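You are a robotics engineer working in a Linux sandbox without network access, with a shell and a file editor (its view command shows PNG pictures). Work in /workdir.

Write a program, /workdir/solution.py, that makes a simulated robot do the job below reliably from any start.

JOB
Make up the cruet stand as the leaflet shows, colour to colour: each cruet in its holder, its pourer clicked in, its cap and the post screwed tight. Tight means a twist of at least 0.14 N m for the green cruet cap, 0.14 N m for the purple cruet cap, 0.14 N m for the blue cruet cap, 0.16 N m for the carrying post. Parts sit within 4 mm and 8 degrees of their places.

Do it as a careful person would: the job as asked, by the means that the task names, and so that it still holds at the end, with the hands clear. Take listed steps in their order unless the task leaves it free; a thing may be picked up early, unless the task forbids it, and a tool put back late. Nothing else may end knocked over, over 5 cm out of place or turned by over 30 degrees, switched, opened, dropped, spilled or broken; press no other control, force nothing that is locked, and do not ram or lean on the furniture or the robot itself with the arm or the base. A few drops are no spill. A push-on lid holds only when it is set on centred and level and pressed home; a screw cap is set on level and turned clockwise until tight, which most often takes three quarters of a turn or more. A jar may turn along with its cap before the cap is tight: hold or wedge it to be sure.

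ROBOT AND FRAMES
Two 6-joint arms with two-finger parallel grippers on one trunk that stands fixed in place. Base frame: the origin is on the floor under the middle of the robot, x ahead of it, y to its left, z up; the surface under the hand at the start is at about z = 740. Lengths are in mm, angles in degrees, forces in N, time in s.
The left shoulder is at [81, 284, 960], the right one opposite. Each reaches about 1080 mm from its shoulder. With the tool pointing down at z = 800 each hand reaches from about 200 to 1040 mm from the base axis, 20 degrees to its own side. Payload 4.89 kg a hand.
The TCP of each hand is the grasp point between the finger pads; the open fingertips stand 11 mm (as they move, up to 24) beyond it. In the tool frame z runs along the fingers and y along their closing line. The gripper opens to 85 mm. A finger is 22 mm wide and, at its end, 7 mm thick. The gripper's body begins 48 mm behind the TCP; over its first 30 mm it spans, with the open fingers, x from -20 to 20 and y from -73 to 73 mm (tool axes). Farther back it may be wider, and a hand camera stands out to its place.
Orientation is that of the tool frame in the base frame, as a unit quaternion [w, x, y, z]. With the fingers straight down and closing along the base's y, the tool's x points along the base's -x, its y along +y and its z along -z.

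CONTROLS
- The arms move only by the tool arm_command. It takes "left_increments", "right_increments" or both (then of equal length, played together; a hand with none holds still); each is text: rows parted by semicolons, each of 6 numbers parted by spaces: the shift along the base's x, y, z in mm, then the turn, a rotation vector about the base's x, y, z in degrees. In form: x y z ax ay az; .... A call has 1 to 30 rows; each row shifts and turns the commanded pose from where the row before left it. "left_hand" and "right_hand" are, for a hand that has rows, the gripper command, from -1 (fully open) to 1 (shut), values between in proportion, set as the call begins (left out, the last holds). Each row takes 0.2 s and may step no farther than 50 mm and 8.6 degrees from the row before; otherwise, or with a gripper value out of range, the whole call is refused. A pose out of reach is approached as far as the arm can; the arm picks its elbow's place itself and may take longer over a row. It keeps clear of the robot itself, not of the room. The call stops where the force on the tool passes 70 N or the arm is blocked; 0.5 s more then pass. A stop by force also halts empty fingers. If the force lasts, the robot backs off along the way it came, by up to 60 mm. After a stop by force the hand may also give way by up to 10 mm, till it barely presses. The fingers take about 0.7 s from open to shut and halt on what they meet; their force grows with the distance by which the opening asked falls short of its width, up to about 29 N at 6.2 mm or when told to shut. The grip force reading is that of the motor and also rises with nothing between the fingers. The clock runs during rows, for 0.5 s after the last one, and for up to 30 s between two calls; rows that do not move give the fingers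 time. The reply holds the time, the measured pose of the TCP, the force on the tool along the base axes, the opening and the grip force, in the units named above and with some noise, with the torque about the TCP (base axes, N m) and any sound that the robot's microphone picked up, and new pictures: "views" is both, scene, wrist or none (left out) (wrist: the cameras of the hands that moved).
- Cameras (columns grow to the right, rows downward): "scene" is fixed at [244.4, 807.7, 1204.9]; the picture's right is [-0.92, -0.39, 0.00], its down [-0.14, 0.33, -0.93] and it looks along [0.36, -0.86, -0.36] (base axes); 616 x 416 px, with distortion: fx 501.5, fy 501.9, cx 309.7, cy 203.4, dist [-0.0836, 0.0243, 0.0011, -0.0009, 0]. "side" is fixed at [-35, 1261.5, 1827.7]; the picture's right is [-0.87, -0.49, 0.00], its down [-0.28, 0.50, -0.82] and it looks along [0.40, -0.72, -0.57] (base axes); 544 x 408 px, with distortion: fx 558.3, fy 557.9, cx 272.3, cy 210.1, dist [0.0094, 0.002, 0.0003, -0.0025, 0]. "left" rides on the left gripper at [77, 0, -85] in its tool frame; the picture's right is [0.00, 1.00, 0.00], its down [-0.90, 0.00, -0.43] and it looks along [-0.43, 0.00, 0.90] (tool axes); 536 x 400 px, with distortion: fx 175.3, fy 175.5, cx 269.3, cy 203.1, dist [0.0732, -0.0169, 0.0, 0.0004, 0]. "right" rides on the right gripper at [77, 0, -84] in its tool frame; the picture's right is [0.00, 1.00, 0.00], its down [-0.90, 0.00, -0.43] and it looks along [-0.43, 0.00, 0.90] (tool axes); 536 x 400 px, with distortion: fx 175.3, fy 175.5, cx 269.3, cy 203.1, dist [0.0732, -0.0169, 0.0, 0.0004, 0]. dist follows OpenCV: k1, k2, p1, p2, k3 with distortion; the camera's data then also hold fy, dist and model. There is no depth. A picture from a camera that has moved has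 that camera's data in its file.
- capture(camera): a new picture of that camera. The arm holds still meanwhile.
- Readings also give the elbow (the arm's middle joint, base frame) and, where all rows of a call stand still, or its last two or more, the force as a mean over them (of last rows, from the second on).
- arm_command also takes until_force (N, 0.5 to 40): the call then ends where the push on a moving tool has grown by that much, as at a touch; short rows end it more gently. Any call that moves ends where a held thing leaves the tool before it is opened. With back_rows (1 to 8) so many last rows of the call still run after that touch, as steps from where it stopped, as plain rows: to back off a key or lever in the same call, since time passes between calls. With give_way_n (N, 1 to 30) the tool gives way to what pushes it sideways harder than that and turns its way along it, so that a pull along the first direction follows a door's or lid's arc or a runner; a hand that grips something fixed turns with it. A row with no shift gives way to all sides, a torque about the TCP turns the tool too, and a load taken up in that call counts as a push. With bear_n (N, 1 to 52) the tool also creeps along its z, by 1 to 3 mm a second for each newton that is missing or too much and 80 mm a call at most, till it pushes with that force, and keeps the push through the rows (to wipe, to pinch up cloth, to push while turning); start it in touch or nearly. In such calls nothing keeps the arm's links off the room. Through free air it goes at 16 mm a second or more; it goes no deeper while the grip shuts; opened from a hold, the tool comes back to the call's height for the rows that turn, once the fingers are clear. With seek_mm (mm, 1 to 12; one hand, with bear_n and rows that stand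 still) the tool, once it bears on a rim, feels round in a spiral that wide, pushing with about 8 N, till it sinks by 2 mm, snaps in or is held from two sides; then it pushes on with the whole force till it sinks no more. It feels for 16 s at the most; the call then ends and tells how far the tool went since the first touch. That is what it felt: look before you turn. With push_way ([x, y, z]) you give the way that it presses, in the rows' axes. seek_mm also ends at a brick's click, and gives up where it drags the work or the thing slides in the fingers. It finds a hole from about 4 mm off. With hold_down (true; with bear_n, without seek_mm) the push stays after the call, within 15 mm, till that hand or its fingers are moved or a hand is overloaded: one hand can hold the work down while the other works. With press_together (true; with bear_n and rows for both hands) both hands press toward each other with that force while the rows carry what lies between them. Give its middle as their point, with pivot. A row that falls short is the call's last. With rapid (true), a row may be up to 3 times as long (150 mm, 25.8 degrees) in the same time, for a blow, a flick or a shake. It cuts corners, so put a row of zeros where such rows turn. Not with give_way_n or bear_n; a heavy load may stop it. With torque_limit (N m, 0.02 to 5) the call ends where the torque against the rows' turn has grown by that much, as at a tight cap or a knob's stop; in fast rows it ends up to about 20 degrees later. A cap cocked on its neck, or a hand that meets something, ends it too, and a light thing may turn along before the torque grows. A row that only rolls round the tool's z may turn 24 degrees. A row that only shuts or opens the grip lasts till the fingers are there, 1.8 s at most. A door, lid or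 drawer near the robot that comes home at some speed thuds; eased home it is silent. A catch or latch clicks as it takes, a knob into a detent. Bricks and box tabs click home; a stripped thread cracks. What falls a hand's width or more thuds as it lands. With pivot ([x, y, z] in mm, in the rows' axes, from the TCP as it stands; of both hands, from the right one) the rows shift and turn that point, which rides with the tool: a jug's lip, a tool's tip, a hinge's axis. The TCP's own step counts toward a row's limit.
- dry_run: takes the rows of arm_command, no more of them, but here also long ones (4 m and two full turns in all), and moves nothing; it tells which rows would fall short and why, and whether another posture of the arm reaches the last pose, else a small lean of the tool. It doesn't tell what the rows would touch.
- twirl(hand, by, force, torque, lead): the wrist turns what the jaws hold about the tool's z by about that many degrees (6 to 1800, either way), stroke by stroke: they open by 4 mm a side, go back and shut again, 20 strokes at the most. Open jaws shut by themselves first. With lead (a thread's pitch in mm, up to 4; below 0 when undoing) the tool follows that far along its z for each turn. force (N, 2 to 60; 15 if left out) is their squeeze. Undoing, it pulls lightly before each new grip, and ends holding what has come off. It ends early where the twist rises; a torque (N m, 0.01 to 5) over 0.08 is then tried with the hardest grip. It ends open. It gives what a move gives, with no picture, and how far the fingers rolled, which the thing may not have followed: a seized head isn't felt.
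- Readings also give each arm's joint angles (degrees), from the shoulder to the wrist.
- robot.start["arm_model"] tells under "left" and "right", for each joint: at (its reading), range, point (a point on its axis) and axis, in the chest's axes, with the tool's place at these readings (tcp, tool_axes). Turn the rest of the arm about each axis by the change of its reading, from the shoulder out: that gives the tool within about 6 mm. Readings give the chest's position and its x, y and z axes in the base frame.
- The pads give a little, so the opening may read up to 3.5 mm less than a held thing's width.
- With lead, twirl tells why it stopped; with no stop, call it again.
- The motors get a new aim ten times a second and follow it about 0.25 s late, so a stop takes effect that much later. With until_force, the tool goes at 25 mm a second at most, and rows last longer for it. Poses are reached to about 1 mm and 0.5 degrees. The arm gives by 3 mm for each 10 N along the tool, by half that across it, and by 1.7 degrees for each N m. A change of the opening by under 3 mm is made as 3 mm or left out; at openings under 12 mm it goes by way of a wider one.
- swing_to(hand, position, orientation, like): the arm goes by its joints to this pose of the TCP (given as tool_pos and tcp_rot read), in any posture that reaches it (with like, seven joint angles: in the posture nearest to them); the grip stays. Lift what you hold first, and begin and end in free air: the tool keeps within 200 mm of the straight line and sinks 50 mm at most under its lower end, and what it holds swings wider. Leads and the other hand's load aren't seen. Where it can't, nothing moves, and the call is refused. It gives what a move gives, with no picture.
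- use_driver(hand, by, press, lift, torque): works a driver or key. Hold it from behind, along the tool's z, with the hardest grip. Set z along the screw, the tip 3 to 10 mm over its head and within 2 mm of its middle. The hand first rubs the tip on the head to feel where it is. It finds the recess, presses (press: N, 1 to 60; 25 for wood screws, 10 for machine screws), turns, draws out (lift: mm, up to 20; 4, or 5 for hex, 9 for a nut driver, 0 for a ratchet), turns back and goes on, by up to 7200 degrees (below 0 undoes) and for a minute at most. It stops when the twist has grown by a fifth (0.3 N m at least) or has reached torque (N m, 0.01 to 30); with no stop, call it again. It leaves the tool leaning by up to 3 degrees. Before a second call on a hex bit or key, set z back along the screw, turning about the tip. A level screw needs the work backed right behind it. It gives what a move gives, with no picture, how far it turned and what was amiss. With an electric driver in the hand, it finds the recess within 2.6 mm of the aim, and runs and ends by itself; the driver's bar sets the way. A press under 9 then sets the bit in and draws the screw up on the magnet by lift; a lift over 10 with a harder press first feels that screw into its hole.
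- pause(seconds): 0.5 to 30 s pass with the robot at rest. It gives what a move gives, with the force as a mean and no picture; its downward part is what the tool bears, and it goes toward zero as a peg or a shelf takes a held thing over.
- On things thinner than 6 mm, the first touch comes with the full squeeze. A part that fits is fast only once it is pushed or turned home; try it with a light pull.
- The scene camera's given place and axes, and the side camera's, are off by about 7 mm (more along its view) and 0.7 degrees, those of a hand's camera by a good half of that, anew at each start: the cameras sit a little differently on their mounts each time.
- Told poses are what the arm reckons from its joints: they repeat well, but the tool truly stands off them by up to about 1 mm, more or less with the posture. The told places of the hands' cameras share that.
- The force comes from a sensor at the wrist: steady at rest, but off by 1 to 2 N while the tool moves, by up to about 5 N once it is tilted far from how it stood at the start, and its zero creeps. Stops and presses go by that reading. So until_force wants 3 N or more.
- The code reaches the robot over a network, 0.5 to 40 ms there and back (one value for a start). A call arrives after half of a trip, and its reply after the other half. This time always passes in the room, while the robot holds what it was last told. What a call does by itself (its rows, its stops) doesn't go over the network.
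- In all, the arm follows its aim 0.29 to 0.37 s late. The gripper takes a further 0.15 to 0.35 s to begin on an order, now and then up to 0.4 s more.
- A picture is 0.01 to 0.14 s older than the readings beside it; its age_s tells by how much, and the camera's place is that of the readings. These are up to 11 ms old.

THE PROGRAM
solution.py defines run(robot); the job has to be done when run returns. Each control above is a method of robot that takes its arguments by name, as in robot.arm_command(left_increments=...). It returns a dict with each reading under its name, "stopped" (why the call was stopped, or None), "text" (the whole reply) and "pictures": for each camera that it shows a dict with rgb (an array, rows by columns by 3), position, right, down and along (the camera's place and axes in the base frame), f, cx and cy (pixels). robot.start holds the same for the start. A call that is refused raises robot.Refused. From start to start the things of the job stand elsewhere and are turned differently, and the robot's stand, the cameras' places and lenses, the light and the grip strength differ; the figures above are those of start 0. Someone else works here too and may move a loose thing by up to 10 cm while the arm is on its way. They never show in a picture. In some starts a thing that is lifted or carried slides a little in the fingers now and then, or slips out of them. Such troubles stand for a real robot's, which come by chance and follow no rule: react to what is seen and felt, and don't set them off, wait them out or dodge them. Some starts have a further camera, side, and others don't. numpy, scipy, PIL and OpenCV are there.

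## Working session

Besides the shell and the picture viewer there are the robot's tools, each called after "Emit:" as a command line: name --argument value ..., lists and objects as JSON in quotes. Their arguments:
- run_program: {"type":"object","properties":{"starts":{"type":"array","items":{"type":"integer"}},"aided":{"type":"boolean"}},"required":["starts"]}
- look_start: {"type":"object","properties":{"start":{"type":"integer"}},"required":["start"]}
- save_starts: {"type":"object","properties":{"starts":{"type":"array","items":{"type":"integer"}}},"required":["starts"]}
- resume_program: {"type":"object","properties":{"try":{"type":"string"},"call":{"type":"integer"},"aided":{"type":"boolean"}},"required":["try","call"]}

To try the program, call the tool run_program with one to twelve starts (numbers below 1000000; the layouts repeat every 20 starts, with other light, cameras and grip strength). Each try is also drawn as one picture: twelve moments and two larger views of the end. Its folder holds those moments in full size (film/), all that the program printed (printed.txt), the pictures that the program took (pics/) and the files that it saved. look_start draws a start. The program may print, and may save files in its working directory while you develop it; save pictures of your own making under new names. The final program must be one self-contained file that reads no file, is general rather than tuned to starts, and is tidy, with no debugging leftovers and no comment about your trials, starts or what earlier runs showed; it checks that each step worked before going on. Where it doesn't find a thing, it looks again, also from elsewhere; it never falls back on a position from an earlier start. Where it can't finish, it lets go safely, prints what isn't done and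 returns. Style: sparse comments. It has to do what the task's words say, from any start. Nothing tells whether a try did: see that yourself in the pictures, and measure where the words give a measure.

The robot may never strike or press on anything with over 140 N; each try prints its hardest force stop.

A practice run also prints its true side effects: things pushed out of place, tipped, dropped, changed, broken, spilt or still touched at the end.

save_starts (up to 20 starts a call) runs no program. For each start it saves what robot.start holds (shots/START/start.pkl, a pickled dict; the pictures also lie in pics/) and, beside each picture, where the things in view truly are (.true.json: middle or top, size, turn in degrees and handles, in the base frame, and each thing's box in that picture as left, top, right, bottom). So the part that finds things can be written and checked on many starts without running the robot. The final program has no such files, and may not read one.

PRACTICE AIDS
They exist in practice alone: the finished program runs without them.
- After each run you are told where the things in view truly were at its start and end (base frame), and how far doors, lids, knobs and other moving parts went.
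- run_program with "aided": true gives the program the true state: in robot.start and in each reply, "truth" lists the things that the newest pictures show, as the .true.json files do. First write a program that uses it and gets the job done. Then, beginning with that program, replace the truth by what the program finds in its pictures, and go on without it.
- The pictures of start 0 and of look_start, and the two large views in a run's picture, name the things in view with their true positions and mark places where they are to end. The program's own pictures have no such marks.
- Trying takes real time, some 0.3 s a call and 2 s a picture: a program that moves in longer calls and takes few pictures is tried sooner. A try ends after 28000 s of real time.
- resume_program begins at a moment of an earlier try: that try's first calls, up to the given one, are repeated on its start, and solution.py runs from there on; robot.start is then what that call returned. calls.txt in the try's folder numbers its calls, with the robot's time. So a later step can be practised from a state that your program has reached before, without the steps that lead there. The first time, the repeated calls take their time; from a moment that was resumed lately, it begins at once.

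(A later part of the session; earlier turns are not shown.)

Emit:
run_program --starts '[21,22,23,24,25,26,27,28]' --aided true

```text
start 21: the program ran to its end; ended at 155 s after 164 calls; force stops 0; side effects: none; picture: runs/008_start21/film.png
truly, at the start (base frame, mm): cruet stand middle [619.0, -10.0, 758.0], turned -90.0 degrees; light soy cruet middle [606.0, 230.0, 800.0], turned -108.0 degrees; dark soy cruet middle [636.0, 326.0, 800.0], turned -108.0 degrees; vinegar cruet middle [701.0, 200.0, 800.0], turned -108.0 degrees; green pourer middle [605.0, -197.0, 758.0], turned 90.0 degrees; green cruet cap middle [700.0, -265.0, 764.0], turned 90.0 degrees; purple pourer middle [605.0, -265.0, 758.0], turned 90.0 degrees; purple cruet cap middle [700.0, -333.0, 764.0], turned 90.0 degrees; blue pourer middle [563.0, -286.0, 755.0], turned -70.0 degrees; blue cruet cap middle [700.0, -197.0, 764.0], turned 90.0 degrees; carrying post middle [738.0, 299.0, 839.0], turned 72.0 degrees; cream tray middle [669.0, 263.0, 752.0], turned -108.0 degrees; orange tray middle [655.0, -265.0, 747.0], turned -90.0 degrees
truly, at the end (base frame, mm): cruet stand middle [619.0, -10.0, 758.0], turned -90.0 degrees; light soy cruet middle [590.0, 40.0, 812.0], turned -60.0 degrees; dark soy cruet middle [590.0, -60.0, 812.0], turned -120.0 degrees; vinegar cruet middle [677.0, -10.0, 812.0], turned -90.0 degrees; green pourer middle [590.0, 40.0, 876.0], turned 90.0 degrees; green cruet cap middle [590.0, 40.0, 880.0], turned 90.0 degrees; purple pourer middle [590.0, -60.0, 876.0], turned 92.0 degrees; purple cruet cap middle [590.0, -60.0, 880.0], turned 90.0 degrees; blue pourer middle [563.0, -286.0, 755.0], turned -70.0 degrees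; blue cruet cap middle [677.0, -10.0, 880.0], turned 90.0 degrees; carrying post middle [619.0, -10.0, 856.0], turned 73.0 degrees; orange tray middle [655.0, -265.0, 747.0], turned -90.0 degrees; leaflet middle [930.0, -15.0, 873.0], turned -90.0 degrees; cream tray middle [668.0, 263.0, 752.0], turned -108.0 degrees
grip
stand [619.0, -10.0, 758.0] ([619.0, -10.0, 758.0], -90.0, 0) grip 155.0

start 22: the program ran to its end; ended at 154 s after 165 calls; force stops 0; side effects: none; picture: runs/008_start22/film.png
truly, at the start (base frame, mm): cruet stand middle [606.0, -52.0, 758.0], turned 84.0 degrees; light soy cruet middle [605.0, 135.0, 800.0], turned -90.0 degrees; dark soy cruet middle [605.0, 235.0, 800.0], turned -90.0 degrees; vinegar cruet middle [705.0, 135.0, 800.0], turned -90.0 degrees; green pourer middle [610.0, -243.0, 758.0], turned 94.0 degrees; green cruet cap middle [709.0, -305.0, 764.0], turned 94.0 degrees; purple pourer middle [615.0, -311.0, 758.0], turned 94.0 degrees; purple cruet cap middle [714.0, -372.0, 764.0], turned 94.0 degrees; blue pourer middle [578.0, -347.0, 755.0], turned -56.0 degrees; blue cruet cap middle [705.0, -237.0, 764.0], turned 94.0 degrees; carrying post middle [710.0, 240.0, 839.0], turned 90.0 degrees; cream tray middle [655.0, 185.0, 752.0], turned -90.0 degrees; orange tray middle [664.0, -307.0, 747.0], turned -86.0 degrees
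truly, at the end (base frame, mm): cruet stand middle [606.0, -52.0, 758.0], turned 84.0 degrees; light soy cruet middle [629.0, -106.0, 812.0], turned -66.0 degrees; dark soy cruet middle [639.0, -6.0, 812.0], turned -126.0 degrees; vinegar cruet middle [548.0, -45.0, 812.0], turned -96.0 degrees; green pourer middle [629.0, -106.0, 876.0], turned 92.0 degrees; green cruet cap middle [629.0, -106.0, 880.0], turned 94.0 degrees; purple pourer middle [639.0, -5.0, 876.0], turned 94.0 degrees; purple cruet cap middle [639.0, -6.0, 880.0], turned 94.0 degrees; blue pourer middle [578.0, -347.0, 756.0], turned -69.0 degrees; blue cruet cap middle [548.0, -45.0, 880.0], turned 94.0 degrees; carrying post middle [606.0, -52.0, 856.0], turned 90.0 degrees; orange tray middle [664.0, -307.0, 747.0], turned -86.0 degrees; leaflet middle [899.0, -68.0, 873.0], turned -91.0 degrees; cream tray middle [655.0, 185.0, 752.0], turned -90.0 degrees
grip
  off by [-1.2  1.1  0.1]
stand [606.0, -52.0, 758.0] ([606.0, -52.0, 758.0], 84.0, 0) grip 154.3

start 23: the program ran to its end; ended at 158 s after 172 calls; force stops 0; side effects: none; picture: runs/008_start23/film.png
truly, at the start (base frame, mm): cruet stand middle [602.0, -11.0, 758.0], turned -99.0 degrees; light soy cruet middle [557.0, 188.0, 800.0], turned -87.0 degrees; dark soy cruet middle [553.0, 288.0, 800.0], turned -87.0 degrees; vinegar cruet middle [657.0, 193.0, 800.0], turned -87.0 degrees; green pourer middle [559.0, -188.0, 758.0], turned 87.0 degrees; green cruet cap middle [650.0, -261.0, 764.0], turned 87.0 degrees; purple pourer middle [555.0, -256.0, 758.0], turned 87.0 degrees; purple cruet cap middle [646.0, -329.0, 764.0], turned 87.0 degrees; blue pourer middle [541.0, -349.0, 755.0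], turned -30.0 degrees; blue cruet cap middle [654.0, -194.0, 764.0], turned 87.0 degrees; carrying post middle [657.0, 298.0, 839.0], turned 93.0 degrees; cream tray middle [605.0, 240.0, 752.0], turned -87.0 degrees; leaflet middle [841.0, -6.0, 873.0], turned -89.0 degrees; orange tray middle [605.0, -259.0, 747.0], turned -93.0 degrees
truly, at the end (base frame, mm): cruet stand middle [602.0, -11.0, 758.0], turned -99.0 degrees; light soy cruet middle [581.0, 43.0, 812.0], turned -69.0 degrees; dark soy cruet middle [565.0, -57.0, 812.0], turned -129.0 degrees; vinegar cruet middle [659.0, -21.0, 812.0], turned -99.0 degrees; green pourer middle [581.0, 43.0, 876.0], turned 87.0 degrees; green cruet cap middle [581.0, 43.0, 880.0], turned 86.0 degrees; purple pourer middle [566.0, -57.0, 876.0], turned 86.0 degrees; purple cruet cap middle [565.0, -57.0, 880.0], turned 86.0 degrees; blue pourer middle [541.0, -350.0, 755.0], turned -120.0 degrees; blue cruet cap middle [659.0, -21.0, 880.0], turned 81.0 degrees; carrying post middle [602.0, -11.0, 856.0], turned 93.0 degrees; orange tray middle [605.0, -259.0, 747.0], turned -93.0 degrees; leaflet middle [841.0, -6.0, 873.0], turned -89.0 degrees; cream tray middle [605.0, 240.0, 752.0], turned -87.0 degrees
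grip
SLIP purple pourer over t 80.2 d [ 0.8 -1.7  0.2] yaw 86.0 tilt 1 at [566. -57. 920.] w 22.7 []
SLIP green cruet cap lift t 92.0 d [-0.1 -2.   0.4] yaw 87.0 tilt 0 at [ 650. -264.  794.] w 33.8 []
SLIP green cruet cap high t 93.5 d [ 0.4 -2.   0.4] yaw 87.0 tilt 0 at [ 650. -264.  941.] w 33.8 []
SLIP green cruet cap over t 96.7 d [ 0.9 -1.6  0.6] yaw 87.0 tilt 0 at [582.  43. 940.] w 33.8 []
SLIP purple cruet cap lift t 109.7 d [ 1.2 -1.6  0.4] yaw 87.0 tilt 0 at [ 646. -331.  795.] w 33.8 []
SLIP purple cruet cap high t 111.2 d [ 0.2 -2.2  0.2] yaw 87.0 tilt 0 at [ 645. -332.  940.] w 33.8 []
SLIP purple cruet cap mid t 112.8 d [ 1.  -1.7 -0.3] yaw 87.0 tilt 0 at [ 606. -194.  940.] w 33.8 []
SLIP purple cruet cap low t 115.2 d [ 0.4 -2.2 -0.4] yaw 87.0 tilt 0 at [566. -57. 915.] w 33.8 []
stand [602.0, -11.0, 758.0] ([602.0, -11.0, 758.0], -99.0, 0) grip 157.8

start 24: the program ran to its end; ended at 177 s after 177 calls; force stops 0; side effects: none; picture: runs/008_start24/film.png
truly, at the start (base frame, mm): cruet stand middle [783.0, -14.0, 758.0], turned -101.0 degrees; light soy cruet middle [720.0, 186.0, 800.0], turned -91.0 degrees; dark soy cruet middle [723.0, 286.0, 800.0], turned -91.0 degrees; vinegar cruet middle [820.0, 184.0, 800.0], turned -91.0 degrees; green pourer middle [717.0, -189.0, 758.0], turned 88.0 degrees; green cruet cap middle [810.0, -260.0, 764.0], turned 88.0 degrees; purple pourer middle [715.0, -257.0, 758.0], turned 88.0 degrees; purple cruet cap middle [808.0, -328.0, 764.0], turned 88.0 degrees; blue pourer middle [501.0, -296.0, 751.0], turned 158.0 degrees; blue cruet cap middle [812.0, -192.0, 764.0], turned 88.0 degrees; carrying post middle [828.0, 288.0, 839.0], turned 89.0 degrees; cream tray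 middle [771.0, 235.0, 752.0], turned -91.0 degrees
truly, at the end (base frame, mm): cruet stand middle [783.0, -14.0, 758.0], turned -101.0 degrees; light soy cruet middle [764.0, 40.0, 812.0], turned -71.0 degrees; dark soy cruet middle [745.0, -59.0, 812.0], turned -131.0 degrees; vinegar cruet middle [840.0, -25.0, 812.0], turned -101.0 degrees; green pourer middle [764.0, 40.0, 876.0], turned 88.0 degrees; green cruet cap middle [764.0, 40.0, 880.0], turned 88.0 degrees; purple pourer middle [745.0, -59.0, 876.0], turned 88.0 degrees; purple cruet cap middle [745.0, -59.0, 880.0], turned 88.0 degrees; blue pourer middle [501.0, -296.0, 751.0], turned 158.0 degrees; blue cruet cap middle [840.0, -25.0, 880.0], turned 88.0 degrees; carrying post middle [783.0, -14.0, 856.0], turned 89.0 degrees; leaflet middle [1021.0, 7.0, 873.0], turned -92.0 degrees; orange tray middle [765.0, -259.0, 747.0], turned -92.0 degrees; cream tray middle [771.0, 235.0, 752.0], turned -91.0 degrees
grip
  off by [-1.9  9.3 -0.5]
  off by [-2.5  8.  -0.5]
  off by [-2.1  6.1 -0.4]
  off by [ -1.6   1.1 -18.8]
  off by [-2.8  0.7 -9.8]
  off by [-3.4  1.6 -6.9]
SLIP green pourer low t 72.8 d [ 1.4 -1.2  0.6] yaw 88.0 tilt 0 at [765.  40. 892.] w 22.7 []
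MOVED at grasp purple pourer [ 715. -257.  758.] [ 767. -267.  758.] ([767.0, -267.0, 758.0], 85.0, 0)
  off by [-0.8 -1.1 -0.9]
  off by [-2.6  1.1 -1.5]
  off by [-2.6  0.9 -1.3]
  off by [-2.6  0.9 -1.4]
stand [783.0, -14.0, 758.0] ([783.0, -14.0, 758.0], -101.0, 0) grip 177.5

start 25: the program ran to its end; ended at 165 s after 173 calls; force stops 0; side effects: none; picture: runs/008_start25/film.png
truly, at the start (base frame, mm): cruet stand middle [732.0, -33.0, 758.0], turned -91.0 degrees; light soy cruet middle [734.0, 211.0, 800.0], turned -96.0 degrees; dark soy cruet middle [743.0, 310.0, 800.0], turned -96.0 degrees; vinegar cruet middle [833.0, 201.0, 800.0], turned -96.0 degrees; green pourer middle [705.0, -197.0, 758.0], turned 90.0 degrees; green cruet cap middle [800.0, -265.0, 764.0], turned 90.0 degrees; purple pourer middle [705.0, -265.0, 758.0], turned 90.0 degrees; purple cruet cap middle [800.0, -333.0, 764.0], turned 90.0 degrees; blue pourer middle [697.0, -342.0, 755.0], turned 119.0 degrees; blue cruet cap middle [800.0, -197.0, 764.0], turned 90.0 degrees; carrying post middle [848.0, 305.0, 839.0], turned 84.0 degrees; orange tray middle [755.0, -265.0, 747.0], turned -90.0 degrees
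truly, at the end (base frame, mm): cruet stand middle [732.0, -33.0, 758.0], turned -91.0 degrees; light soy cruet middle [704.0, 17.0, 812.0], turned -61.0 degrees; dark soy cruet middle [702.0, -83.0, 812.0], turned -121.0 degrees; vinegar cruet middle [791.0, -34.0, 812.0], turned -91.0 degrees; green pourer middle [704.0, 17.0, 876.0], turned 109.0 degrees; green cruet cap middle [704.0, 17.0, 880.0], turned 90.0 degrees; purple pourer middle [702.0, -83.0, 876.0], turned 90.0 degrees; purple cruet cap middle [702.0, -83.0, 880.0], turned 90.0 degrees; blue pourer middle [695.0, -343.0, 755.0], turned -151.0 degrees; blue cruet cap middle [791.0, -34.0, 880.0], turned 89.0 degrees; carrying post middle [732.0, -33.0, 856.0], turned 84.0 degrees; leaflet middle [1026.0, -38.0, 873.0], turned -91.0 degrees; orange tray middle [755.0, -265.0, 747.0], turned -90.0 degrees; cream tray middle [788.0, 256.0, 752.0], turned -96.0 degrees
grip
  off by [-0.1  1.7 -0.3]
  off by [ 0.4 -2.2 -0.2]
  off by [-1.5  0.5 -0.4]
SLIP purple pourer mid t 82.3 d [0.  1.5 1.1] yaw 90.0 tilt 0 at [ 704. -173.  921.] w 22.9 []
MOVED at grasp green cruet cap [ 800. -265.  764.] [ 739. -251.  764.] ([739.0, -251.0, 764.0], 90.0, 0)
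stand [732.0, -33.0, 758.0] ([732.0, -33.0, 758.0], -91.0, 0) grip 165.0

start 26: the program ran to its end; ended at 162 s after 171 calls; force stops 0; side effects: none; picture: runs/008_start26/film.png
truly, at the start (base frame, mm): cruet stand middle [651.0, 19.0, 758.0], turned -91.0 degrees; light soy cruet middle [551.0, 254.0, 800.0], turned -94.0 degrees; dark soy cruet middle [559.0, 354.0, 800.0], turned -94.0 degrees; vinegar cruet middle [651.0, 246.0, 800.0], turned -94.0 degrees; green pourer middle [574.0, -153.0, 758.0], turned 93.0 degrees; green cruet cap middle [672.0, -217.0, 764.0], turned 93.0 degrees; purple pourer middle [577.0, -221.0, 758.0], turned 93.0 degrees; purple cruet cap middle [676.0, -285.0, 764.0], turned 93.0 degrees; blue pourer middle [548.0, -304.0, 755.0], turned 52.0 degrees; blue cruet cap middle [669.0, -149.0, 764.0], turned 93.0 degrees; carrying post middle [664.0, 350.0, 839.0], turned 86.0 degrees; orange tray middle [627.0, -219.0, 747.0], turned -87.0 degrees; cream tray middle [605.0, 300.0, 752.0], turned -94.0 degrees
truly, at the end (base frame, mm): cruet stand middle [651.0, 19.0, 758.0], turned -91.0 degrees; light soy cruet middle [622.0, 70.0, 812.0], turned -62.0 degrees; dark soy cruet middle [620.0, -30.0, 812.0], turned -121.0 degrees; vinegar cruet middle [708.0, 17.0, 812.0], turned -91.0 degrees; green pourer middle [623.0, 70.0, 876.0], turned 103.0 degrees; green cruet cap middle [622.0, 70.0, 880.0], turned 93.0 degrees; purple pourer middle [620.0, -30.0, 876.0], turned 88.0 degrees; purple cruet cap middle [620.0, -30.0, 880.0], turned 93.0 degrees; blue pourer middle [550.0, -305.0, 755.0], turned -38.0 degrees; blue cruet cap middle [708.0, 17.0, 880.0], turned 94.0 degrees; carrying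 post middle [651.0, 19.0, 856.0], turned 85.0 degrees; leaflet middle [872.0, 75.0, 873.0], turned -90.0 degrees; orange tray middle [627.0, -219.0, 747.0], turned -87.0 degrees; cream tray middle [605.0, 300.0, 752.0], turned -94.0 degrees
grip
SLIP light soy cruet over t 11.3 d [ 0.7 -1.8  0.5] yaw -61.0 tilt 0 at [623.  69. 939.] w 44.9 []
SLIP light soy cruet low t 12.7 d [ 0.2 -1.6  0.8] yaw -61.0 tilt 0 at [622.  69. 841.] w 44.9 []
SLIP vinegar cruet lift t 25.2 d [-0.6 -2.1  0.9] yaw -94.0 tilt 0 at [650. 244. 830.] w 44.9 []
SLIP vinegar cruet mid t 28.0 d [-0.9 -1.5  0.6] yaw -91.0 tilt 0 at [679. 130. 939.] w 44.9 []
SLIP vinegar cruet low t 32.5 d [-0.4 -2.1  0.6] yaw -91.0 tilt 0 at [708.  16. 841.] w 44.9 []
SLIP dark soy cruet mid t 48.4 d [-0.2 -1.9  0.3] yaw -121.0 tilt 0 at [590. 159. 938.] w 44.9 []
SLIP dark soy cruet over t 50.1 d [-0.5 -2.3  0.3] yaw -121.0 tilt 0 at [620. -33. 938.] w 44.9 []
stand [651.0, 19.0, 758.0] ([651.0, 19.0, 758.0], -91.0, 0) grip 162.5

start 27: the program ran to its end; ended at 157 s after 164 calls; force stops 0; side effects: none; picture: runs/008_start27/film.png
truly, at the start (base frame, mm): cruet stand middle [599.0, -62.0, 758.0], turned -89.0 degrees; light soy cruet middle [557.0, 143.0, 800.0], turned -89.0 degrees; dark soy cruet middle [555.0, 243.0, 800.0], turned -89.0 degrees; vinegar cruet middle [657.0, 144.0, 800.0], turned -89.0 degrees; green pourer middle [571.0, -233.0, 758.0], turned 85.0 degrees; green cruet cap middle [660.0, -308.0, 764.0], turned 85.0 degrees; purple pourer middle [566.0, -300.0, 758.0], turned 85.0 degrees; purple cruet cap middle [655.0, -376.0, 764.0], turned 85.0 degrees; blue pourer middle [465.0, -434.0, 751.0], turned -23.0 degrees; blue cruet cap middle [666.0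, -240.0, 764.0], turned 85.0 degrees; carrying post middle [660.0, 249.0, 839.0], turned 91.0 degrees; orange tray middle [616.0, -304.0, 747.0], turned -95.0 degrees; leaflet middle [863.0, -98.0, 873.0], turned -87.0 degrees; cream tray middle [606.0, 193.0, 752.0], turned -89.0 degrees
truly, at the end (base frame, mm): cruet stand middle [599.0, -62.0, 758.0], turned -89.0 degrees; light soy cruet middle [570.0, -12.0, 812.0], turned -59.0 degrees; dark soy cruet middle [572.0, -113.0, 812.0], turned -119.0 degrees; vinegar cruet middle [656.0, -61.0, 812.0], turned -90.0 degrees; green pourer middle [570.0, -12.0, 876.0], turned 85.0 degrees; green cruet cap middle [570.0, -12.0, 880.0], turned 85.0 degrees; purple pourer middle [572.0, -113.0, 876.0], turned 89.0 degrees; purple cruet cap middle [572.0, -113.0, 880.0], turned 85.0 degrees; blue pourer middle [465.0, -434.0, 751.0], turned -23.0 degrees; blue cruet cap middle [656.0, -61.0, 880.0], turned 84.0 degrees; carrying post middle [599.0, -62.0, 856.0], turned 91.0 degrees; orange tray middle [616.0, -304.0, 747.0], turned -95.0 degrees; leaflet middle [863.0, -98.0, 873.0], turned -87.0 degrees; cream tray middle [606.0, 194.0, 752.0], turned -89.0 degrees
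grip
stand [599.0, -62.0, 758.0] ([599.0, -62.0, 758.0], -89.0, 0) grip 156.7

start 28: the program ran to its end; ended at 162 s after 167 calls; force stops 0; side effects: none; picture: runs/008_start28/film.png
truly, at the start (base frame, mm): cruet stand middle [741.0, -61.0, 758.0], turned -102.0 degrees; light soy cruet middle [663.0, 148.0, 800.0], turned -95.0 degrees; dark soy cruet middle [671.0, 248.0, 800.0], turned -95.0 degrees; vinegar cruet middle [763.0, 140.0, 800.0], turned -95.0 degrees; green pourer middle [655.0, -247.0, 758.0], turned 90.0 degrees; green cruet cap middle [750.0, -315.0, 764.0], turned 90.0 degrees; purple pourer middle [655.0, -315.0, 758.0], turned 90.0 degrees; purple cruet cap middle [750.0, -383.0, 764.0], turned 90.0 degrees; blue pourer middle [668.0, -447.0, 751.0], turned -23.0 degrees; blue cruet cap middle [750.0, -247.0, 764.0], turned 90.0 degrees; carrying post middle [776.0, 245.0, 839.0], turned 85.0 degrees; cream tray middle [717.0, 194.0, 752.0], turned -95.0 degrees; orange tray middle [705.0, -315.0, 747.0], turned -90.0 degrees
truly, at the end (base frame, mm): cruet stand middle [741.0, -61.0, 758.0], turned -102.0 degrees; light soy cruet middle [723.0, -6.0, 812.0], turned -72.0 degrees; dark soy cruet middle [701.0, -105.0, 812.0], turned -132.0 degrees; vinegar cruet middle [797.0, -73.0, 812.0], turned -102.0 degrees; green pourer middle [723.0, -7.0, 876.0], turned 88.0 degrees; green cruet cap middle [723.0, -6.0, 880.0], turned 90.0 degrees; purple pourer middle [701.0, -105.0, 876.0], turned 87.0 degrees; purple cruet cap middle [701.0, -105.0, 880.0], turned 90.0 degrees; blue pourer middle [668.0, -447.0, 751.0], turned -23.0 degrees; blue cruet cap middle [797.0, -73.0, 880.0], turned 90.0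 degrees; carrying post middle [741.0, -61.0, 856.0], turned 86.0 degrees; leaflet middle [976.0, -51.0, 873.0], turned -89.0 degrees; orange tray middle [705.0, -315.0, 747.0], turned -90.0 degrees; cream tray middle [717.0, 194.0, 752.0], turned -95.0 degrees
grip
SLIP light soy cruet over t 10.4 d [-1.  -1.9  0.7] yaw -72.0 tilt 0 at [722.  -8. 938.] w 44.7 []
  off by [ 0.7  2.  -0.4]
  off by [-1.8  0.4  0. ]
stand [741.0, -61.0, 758.0] ([741.0, -61.0, 758.0], -102.0, 0) grip 161.9
```

```bash
cd /workdir; ls; wc -l *.py; cat lib1.py; cat e5.py
```

```text
e1.py
e2.py
e3.py
e4.py
e5.py
e6.py
fixL.npy
fixR.npy
lib0.py
lib1.py
m1.py
m2.py
m3.py
mont.py
pics
runs
shots
show_truth.py
solution.py
start0
v
vis0.py
vis1.py
   33 e1.py
   52 e2.py
   48 e3.py
   11 e4.py
   67 e5.py
   43 e6.py
   56 lib0.py
   55 lib1.py
   20 m1.py
   11 m2.py
   40 m3.py
   15 mont.py
    9 show_truth.py
   98 solution.py
   32 vis0.py
   79 vis1.py
  669 total
import numpy as np, cv2, pickle
from scipy.spatial.transform import Rotation as Rot
DOWN=Rot.from_quat([0,1,0,0]); Z=np.zeros(6)
def ori(yaw=0,tilt=0): return Rot.from_euler('ZY',[yaw,-tilt],degrees=True)*DOWN
def tip(w): return 24.3-57+np.sqrt(57**2-(w/2-5.4)**2)
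def wrap(a,p=360): return (a+p/2)%p-p/2
def unit(a): return np.array([np.cos(np.radians(a)),np.sin(np.radians(a)),0])
TRUTH={}
class Arm:
    def __init__(s,robot,h):
        s.r=robot; s.h=h; s.note(robot.start); s.sync()
    def note(s,rep):
        s.last=rep
        for t in rep.get('truth',[]) or []: TRUTH[t['name']]=t
        if s.h+'_tool_pos' in rep:
            s.st=rep; s.p=np.array(rep[s.h+'_tool_pos']); w,x,y,z=rep[s.h+'_tcp_rot']; s.R=Rot.from_quat([x,y,z,w])
        return rep
    def sync(s): s.ap,s.aR=s.p,s.R
    def text(s,rows): return {s.h+'_increments':';'.join(' '.join('%.3f'%v for v in r) for r in rows)}
    def play(s,rows,w=None,**k):
        a=s.text(rows)
        if w is not None: a[s.h+'_hand']=float(np.clip(1-2*w/85,-1,1))
        rep=s.note(s.r.arm_command(**a,**k))
        for r in rows: s.ap=s.ap+r[:3]; s.aR=Rot.from_rotvec(r[3:],degrees=True)*s.aR
        if rep['stopped']: s.sync()
        return rep
    def plan(s,p,yaw,tilt,step=40):
        y0,t0,_=(s.aR*DOWN.inv()).as_euler('ZYX',degrees=True); t0=-t0
        p=np.array(p,float); n=int(max(1,np.ceil(np.linalg.norm(p-s.ap)/step),np.ceil(np.hypot(yaw-y0,tilt-t0)/7.5)))
        rows=[];R=s.aR
        for i in range(1,n+1):
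            Q=ori(y0+(yaw-y0)*i/n,t0+(tilt-t0)*i/n); rows.append(np.r_[(p-s.ap)/n,(Q*R.inv()).as_rotvec(degrees=True)]); R=Q
        return rows
    def go(s,p,yaw=0,tilt=0,w=None,step=40,**k):
        for t in range(3):
            rows=s.plan(p,yaw,tilt,step)
            for i in range(0,len(rows),30):
                rep=s.play(rows[i:i+30],w,**k)
                if rep['stopped']: s.brief('STOP'); return rep
            e=np.linalg.norm(s.p-p)
            if e<1.6: return rep
            print('  off by',(s.p-p).round(1)); s.sync()
    def grip(s,w): return s.play([Z],w)
    def snap(s,name=None,cam=None):
        cam=cam or s.h; rep=s.note(s.r.capture(camera=cam)); d=dict(rep['pictures'][cam])
        if name:
            d['truth']=rep.get('truth'); d['hand']=(s.p,s.R.as_matrix(),s.st[s.h+'_gripper_width']); pickle.dump(d,open(name+'.pkl','wb'))
    def brief(s,tag=''):
        keys=('time_s','chest','joint angles','elbow','allow a turn','tcp_rot'); o='left' if s.h=='right' else 'right'
        print(tag,'|',' | '.join(l.replace(s.h+'_','')[:110] for l in s.last['text'].split('\n') if not any(k in l for k in keys) and not l.startswith(o)),'yaw %.0f'%(s.R*DOWN.inv()).as_euler('ZYX',degrees=True)[0])
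    def yaw(s): return (s.R*DOWN.inv()).as_euler('ZYX',degrees=True)[0]
def holder(c):
    s=TRUTH['cruet stand']; a=s['yaw']+90+{'blue':0,'green':120,'purple':240}[c]
    return (np.array(s['centre'])+58*unit(a))[:2],a
def tr(n): t=TRUTH[n]; return t['centre'],t['yaw'],t['tilt']
def cruets(L):
    for c,n in(('green','light soy cruet'),('blue','vinegar cruet'),('purple','dark soy cruet')):
        p=np.array(TRUTH[n]['centre'][:2]); yaw=wrap(TRUTH[n]['yaw'],90)
        L.go([*p,980],yaw,w=66); L.go([*p,822],yaw); L.grip(0); L.go([*p,960],yaw)
        q,a=holder(c); yaw=wrap(a,90)
        L.go([*q,960],yaw); L.go([*q,860],yaw)
        L.play([np.r_[0,0,-4,0,0,0]]*9,until_force=5); L.grip(60); L.go([*q,960],yaw)
def upright(A):
    c,yaw,_=tr('blue pourer'); a=-unit(yaw); t=40
    f=np.array(c,float)-a*1.25; f[2]=TRUTH['blue pourer']['foot_top_z'][0]+11.3
    y=wrap(yaw); R=ori(y,t); print('lying',c,yaw,R.as_matrix().round(2))
    if abs(y)>100: y=wrap(y+180); t=-45; R=ori(y,t)
    p=f-R.apply([0,0,24-5.2]); zt=R.apply([0,0,1])
    A.go([*(p-zt*60)[:2],900],y,0,w=38); A.go(p-zt*60,y,t); A.snap('lie0'); A.go(p-zt*5,y,t,step=20); A.snap('lie1')
    A.go(p+[0,0,-3],y,t,step=2,until_force=3); A.brief('touch'); print('planned',p)
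    A.go(A.p+[0,0,1.5],y,t); A.grip(0); A.brief('gripped'); held=A.R.inv().apply(f-A.p); print('held',held)
    A.go(A.p+[0,0,50],y,t); A.snap('lie2')
    t2=t-90 if t>0 else t+90
    spot=np.array([470,-200,740+13.25]); A.go([*spot[:2],850],y,0)
    y=0 if t2>0 else 90
    p=spot-ori(y,t2).apply(held); A.go(p+[0,0,40],y,t2); A.snap('lie3'); A.snap('lie3s','scene')
    A.go(p+[0,0,5],y,t2); A.go(p+[0,0,-4],y,t2,step=2,until_force=3); A.brief('set'); print('planned',p)
    A.grip(40); A.snap('lie4'); A.go(A.p-A.R.apply([0,0,40]),y,t2); A.go([*spot[:2],860]); A.snap('lie5'); print(tr('blue pourer'))
def pourer(A,c):
    p=np.array(TRUTH[c+' pourer']['centre']); z=TRUTH[c+' pourer']['foot_top_z'][0]
    A.go([*p[:2],940],w=45); A.go([*p[:2],z+34]); A.grip(0); A.go([*p[:2],940])
    q,a=holder(c); A.go([*q,940]); A.go([*q,906])
    A.play([Z]*2,bear_n=9,seek_mm=5); A.brief('seek'); q=A.p[:2]
    A.grip(40); A.brief('open'); A.go([*q,925]); A.snap('rest_'+c); print(tr(c+' pourer'))
    A.grip(14 if c!='purple' else 0)
    A.go([*q,895],step=3,until_force=4); A.brief('touch')
    for i in range(10):
        A.play([np.r_[0,0,-1.5,0,0,0]]); A.brief('push')
        if 'snap' in A.last['text'] or A.st['right_force'][2]>48: break
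    A.go([*q,940]); A.brief('up'); A.snap('clicked_'+c); print(tr(c+' pourer'),A.last.keys())
def screw(A,lead,force):
    for i in range(5):
        A.note(A.r.twirl(hand=A.h,by=360,force=force,torque=0.22,lead=lead)); A.sync(); A.brief('twirl'); A.snap(); print([(n,tr(n)) for n in NAMES])
        if 'torque asked' in A.last['text']: break
    print(A.last['text'],A.last.keys())
    A.grip(0); A.play([Z]*3); A.brief('regrip')
    for i in range(8):
        A.play([np.r_[0,0,0,0,0,-2.],Z,Z]); A.brief('turn')
        if A.st[A.h+'_moment'][2]>0.25: break
    A.grip(55); A.snap(); print([(n,tr(n)) for n in NAMES])
def cap(A,c):
    global NAMES; NAMES=[c+' cruet cap','cruet stand',{'green':'light soy cruet','blue':'vinegar cruet','purple':'dark soy cruet'}[c]]
    p=np.array(TRUTH[c+' cruet cap']['centre'][:2])
    A.go([*p,960],w=52); A.go([*p,784]); A.grip(0); A.go([*p,960]); q,a=holder(c)
    A.go([*q,960]); A.go([*q,933]); A.go([*q,885],step=3,until_force=4); A.brief('down'); A.snap('capon_'+c); print(tr(NAMES[0]))
    screw(A,3,15)
    A.go([*q,960],A.yaw())
def post(A):
    global NAMES; NAMES=['carrying post','cruet stand']
    p=np.array(TRUTH['carrying post']['centre'][:2]); q=np.array(TRUTH['cruet stand']['centre'][:2])
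    A.go([*p,1020],w=60); A.snap('post0'); A.go([*p,926]); A.snap('post1'); A.grip(0); A.brief('gripped'); A.go([*p,1090]); A.snap('post2'); A.go([*q,1090]); A.go([*q,963]); A.snap('post3')
    A.play([Z]*2,bear_n=8,seek_mm=5); A.brief('seek'); A.snap('post4'); print(tr(NAMES[0]))
    screw(A,1.5,15)
    A.go([*q,1050],A.yaw())
def run(robot):
    L,R=Arm(robot,'left'),Arm(robot,'right')
    R.go([500,-400,1050]); cruets(L); L.go([450,400,1050]); print('cruets done',R.last.get('time_s'))
    print(robot.dry_run(**R.text(R.plan([900,-300,760],170,60)[:30])))
    upright(R)
    for c in('blue','green','purple'): pourer(R,c)
    for c in('blue','green','purple'): cap(R,c)
    R.go([500,-400,1050]); post(L); L.go([450,400,1050])
```

```bash
cd /workdir; cat vis0.py vis1.py m1.py
```

```text
import numpy as np, cv2, pickle
from scipy.spatial.transform import Rotation as Rot
from scipy.optimize import least_squares
class View:
    def __init__(s,p,fix=np.zeros(6)):
        s.p=p; s.rgb=p['rgb']; s.R0=np.array([p['right'],p['down'],p['along']],float).T
        u,_,vt=np.linalg.svd(s.R0); s.R0=u@vt
        s.C0=np.array(p['position'],float); s.K=np.array([[p['f'],0,p['cx']],[0,p.get('fy',p['f']),p['cy']],[0,0,1.]]); s.d=np.array(p['dist'],float); s.set(fix)
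    def set(s,fix):
        s.C=s.C0+s.R0@fix[:3]; s.R=s.R0@Rot.from_rotvec(fix[3:6],degrees=True).as_matrix()
    def px(s,P):
        q=(np.asarray(P,float)-s.C)@s.R; x=q[...,0]/q[...,2]; y=q[...,1]/q[...,2]; r=x*x+y*y
        k1,k2,p1,p2,k3=s.d; g=1+r*(k1+r*(k2+r*k3))
        return np.stack([s.K[0,0]*(x*g+2*p1*x*y+p2*(r+2*x*x))+s.K[0,2],s.K[1,1]*(y*g+p1*(r+2*y*y)+2*p2*x*y)+s.K[1,2]],-1)
    def ray(s,uv):
        uv=np.asarray(uv,float); n=cv2.undistortPointsIter(uv.reshape(-1,1,2),s.K,s.d,None,None,(3,30,1e-9)).reshape(-1,2)
        return (np.c_[n,np.ones(len(n))]@s.R.T).reshape(uv.shape[:-1]+(3,))
    def on(s,uv,z):
        r=s.ray(uv); return s.C+r*((z-s.C[2])/r[...,2])[...,None]
def load(f,fix=np.zeros(6)): return View(pickle.load(open(f,'rb')),fix)
def ortho(v,o,ex,ey,w,h,sc):
    X,Y=np.meshgrid((np.arange(int(w*sc))+.5)/sc-w/2,h/2-(np.arange(int(h*sc))+.5)/sc)
    P=np.array(o,float)+X[...,None]*np.array(ex,float)+Y[...,None]*np.array(ey,float)
    uv=v.px(P).astype(np.float32)
    return cv2.remap(v.rgb,uv[...,0],uv[...,1],cv2.INTER_CUBIC)[:,:,::-1].copy()
def grid(im,w,h,sc,step=10):
    im=im.copy(); o=im.copy()
    for x in np.arange(-(w//2//step)*step,w/2,step):
        X=int(round((x+w/2)*sc)); cv2.line(o,(X,0),(X,im.shape[0]),(0,255,255) if x==0 else (255,255,255),1); cv2.putText(im,'%d'%x,(X+1,10),0,0.35,(0,255,255),1)
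    for y in np.arange(-(h//2//step)*step,h/2,step):
        Y=int(round((h/2-y)*sc)); cv2.line(o,(0,Y),(im.shape[1],Y),(0,255,255) if y==0 else (255,255,255),1); cv2.putText(im,'%d'%y,(0,Y-1),0,0.35,(0,255,255),1)
    return cv2.addWeighted(im,0.75,o,0.25,0)
from vis0 import *
from scipy.ndimage import map_coordinates
HUE={'blue':217,'green':140,'purple':272}
def prep(v):
    im=v.rgb.astype(np.float32); top=im[:240].reshape(-1,3)
    m=top[(top.min(1)>50)]; sat=(m.max(1)-m.min(1))/m.max(1); m=m[sat<np.percentile(sat,40)]
    g=np.median(m,0); v.im=im*(g.mean()/g); v.g=g
    hsv=cv2.cvtColor(cv2.GaussianBlur(v.im,(0,0),0.7)/255,cv2.COLOR_RGB2HSV); v.hsv=hsv
    v.m={}
    for c,h in HUE.items():
        dh=np.abs((hsv[...,0]-h+180)%360-180)
        v.m[c]=np.clip((40-dh)/15,0,1)*np.clip((hsv[...,1]-0.15)/0.25,0,1)*np.clip(hsv[...,2]*255/20-0.5,0,1)
    return v
def box(x0,x1,y0,y1,z0,z1): return np.array([[x,y,z] for x in(x0,x1) for y in(y0,y1) for z in(z0,z1)],float)
A=np.linspace(0,2*np.pi,32,endpoint=False)
def lathe(*rz): return np.vstack([np.c_[r*np.cos(A),r*np.sin(A),z+0*A] for r,z in rz])
def outline(parts,v,step=2.0):
    H=[];o=0
    for P in parts:
        q=(P-v.C)@v.R; q=q[:,:2]/q[:,2:]*v.K[0,0]
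        i=cv2.convexHull(q.astype(np.float32),returnPoints=False).ravel(); H.append((i+o,q[i])); o+=len(P)
    I,J,T,N,Q,K=[],[],[],[],[],[]
    for k,(i,q) in enumerate(H):
        e=np.roll(q,-1,0)-q; L=np.linalg.norm(e,axis=1); cs=np.r_[0,np.cumsum(L)]
        s=np.arange(step/2,cs[-1],step); a=np.searchsorted(cs,s)-1; t=(s-cs[a])/L[a]
        n=np.c_[e[a,1],-e[a,0]]/L[a,None]; p=q[a]+e[a]*t[:,None]
        if np.mean(np.sum(n*(p-q.mean(0)),1))<0: n=-n
        keep=np.ones(len(s),bool)
        for k2,(_,q2) in enumerate(H):
            if k2==k: continue
            e2=np.roll(q2,-1,0)-q2; n2=np.c_[e2[:,1],-e2[:,0]]/np.linalg.norm(e2,axis=1)[:,None]
            if np.mean(np.sum(n2*(q2-q2.mean(0)),1))<0: n2=-n2
            for d in(0.3,2.0): keep&=(((p+d*n)@n2.T)-np.sum(n2*q2,1)).max(1)>0
        I.append(i[a][keep]);J.append(np.roll(i,-1)[a][keep]);T.append(t[keep]);N.append(n[keep])
    return map(np.concatenate,(I,J,T,N))
def measure(v,m,uv,n,reach):
    t=np.arange(-reach-2,reach+2.01,0.5); p=uv[:,None]+n[:,None]*t[None,:,None]
    X,Y=p[...,0].astype(np.float32),p[...,1].astype(np.float32)
    im=cv2.remap(v.im,X,Y,cv2.INTER_CUBIC); mm=cv2.remap(m.astype(np.float32),X,Y,cv2.INTER_LINEAR)
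    g=np.linalg.norm(im[:,6:-2]-im[:,2:-6],axis=2)
    s=np.clip(mm[:,:-8].clip(0,1)*.5+mm[:,1:-7]*.5-mm[:,8:],0,1)
    k=np.argmax(g*s,1); r=np.arange(len(uv)); ok=s[r,k]>0.3
    for _ in range(2):
        k=k.clip(1,g.shape[1]-2); k=k+np.argmax(np.stack([g[r,k-1],g[r,k],g[r,k+1]],1),1)-1
    k=k.clip(1,g.shape[1]-2)
    a,b,c=g[r,k-1],g[r,k],g[r,k+1]; off=t[4:-4][k]+0.5*np.clip(0.5*(a-c)/np.minimum(a-2*b+c,-1e-6),-1,1)
    h,w=m.shape; ok&=(uv[:,0]>4)&(uv[:,1]>4)&(uv[:,0]<w-5)&(uv[:,1]<h-5)
    return off,ok
def fit(model,x,views,setv=None,reaches=(8,5,3,2,2),dbg=None):
    # model(x)-> list of (colour, parts)
    for reach in reaches:
        if setv: setv(x)
        M=model(x); S=[]
        for v in views:
            for gi,(c,parts) in enumerate(M):
                I,J,T,N=outline(parts,v); V=np.vstack(parts)
                uv=v.px(V[I]+(V[J]-V[I])*T[:,None]); off,ok=measure(v,v.m[c],uv,N,reach)
                S.append((v,gi,I[ok],J[ok],T[ok],N[ok],(uv+N*off[:,None])[ok],len(ok)))
        def res(x):
            if setv: setv(x)
            Vs=[np.vstack(p) for c,p in model(x)]
            return np.concatenate([np.sum((v.px(Vs[g][I]+(Vs[g][J]-Vs[g][I])*T[:,None])-E)*N,1) for v,g,I,J,T,N,E,_ in S])
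        r=least_squares(res,x,loss='cauchy',f_scale=reach/5,x_scale='jac',diff_step=None); x=r.x
    if setv: setv(x)
    return x,r.fun,S
def draw(v,M,sc=4,pad=20):
    pts=[]
    for c,parts in M:
        I,J,T,N=outline(parts,v,1.0); V=np.vstack(parts); pts.append(v.px(V[I]+(V[J]-V[I])*T[:,None]))
    pts=np.vstack(pts); x0,y0=np.maximum(pts.min(0).astype(int)-pad,0); x1,y1=pts.max(0).astype(int)+pad
    im=cv2.resize(np.clip(v.rgb[y0:y1,x0:x1,::-1]*1.5,0,255).astype(np.uint8),None,fx=sc,fy=sc,interpolation=cv2.INTER_CUBIC)
    for p in pts: cv2.circle(im,tuple(np.round((p-[x0,y0]+.5)*sc-.5).astype(int)),0,(0,255,255),-1)
    return im
def tile(ims,cols,out):
    H=max(i.shape[0] for i in ims); W=max(i.shape[1] for i in ims)
    ims=[cv2.copyMakeBorder(i,0,H-i.shape[0],0,W-i.shape[1],0) for i in ims]
    while len(ims)%cols: ims.append(ims[0]*0)
    cv2.imwrite(out,np.vstack([np.hstack(ims[i:i+cols]) for i in range(0,len(ims),cols)]))
def rz(a): a=np.radians(a); return np.array([[np.cos(a),-np.sin(a),0],[np.sin(a),np.cos(a),0],[0,0,1]])
from vis1 import *
np.set_printoptions(precision=2,suppress=True,linewidth=160)
R='runs/003_start0/'
def model(x):
    X,Y,Z,yaw,ro,ri,rad,h=x[:8]; out=[]
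    for c,a in(('blue',0),('green',120),('purple',240)):
        w=[box(-ro,ro,ri,ro,-h,0),box(-ro,ro,-ro,-ri,-h,0),box(ri,ro,-ro,ro,-h,0),box(-ro,-ri,-ro,ro,-h,0)]
        out.append((c,[(p+[rad,0,0])@rz(yaw+a).T+[X,Y,Z] for p in w]))
    return out
for H in 'RL':
    vs=[prep(load(R+H+'s%d.pkl'%i)) for i in range(9)]
    def setv(x):
        for v in vs: v.set(x[8:])
    x=np.r_[647,73,776,-6,26.5,24,57,20,np.zeros(6)]
    x,r,S=fit(model,x,vs,setv,(8,5,3,2,2,2))
    print(H,x,np.median(abs(r)),len(r),vs[0].g)
    np.save('fix%s.npy'%H,x[8:])
    for v in vs:
        y,r,_=fit(lambda y:model(np.r_[y,x[4:]]),x[:4],[v],None,(2,2)); print('  ',y,np.median(abs(r)).round(2))
    if H=='R': tile([draw(vs[i],model(x),4) for i in(1,4)],2,'v/a.png')
```

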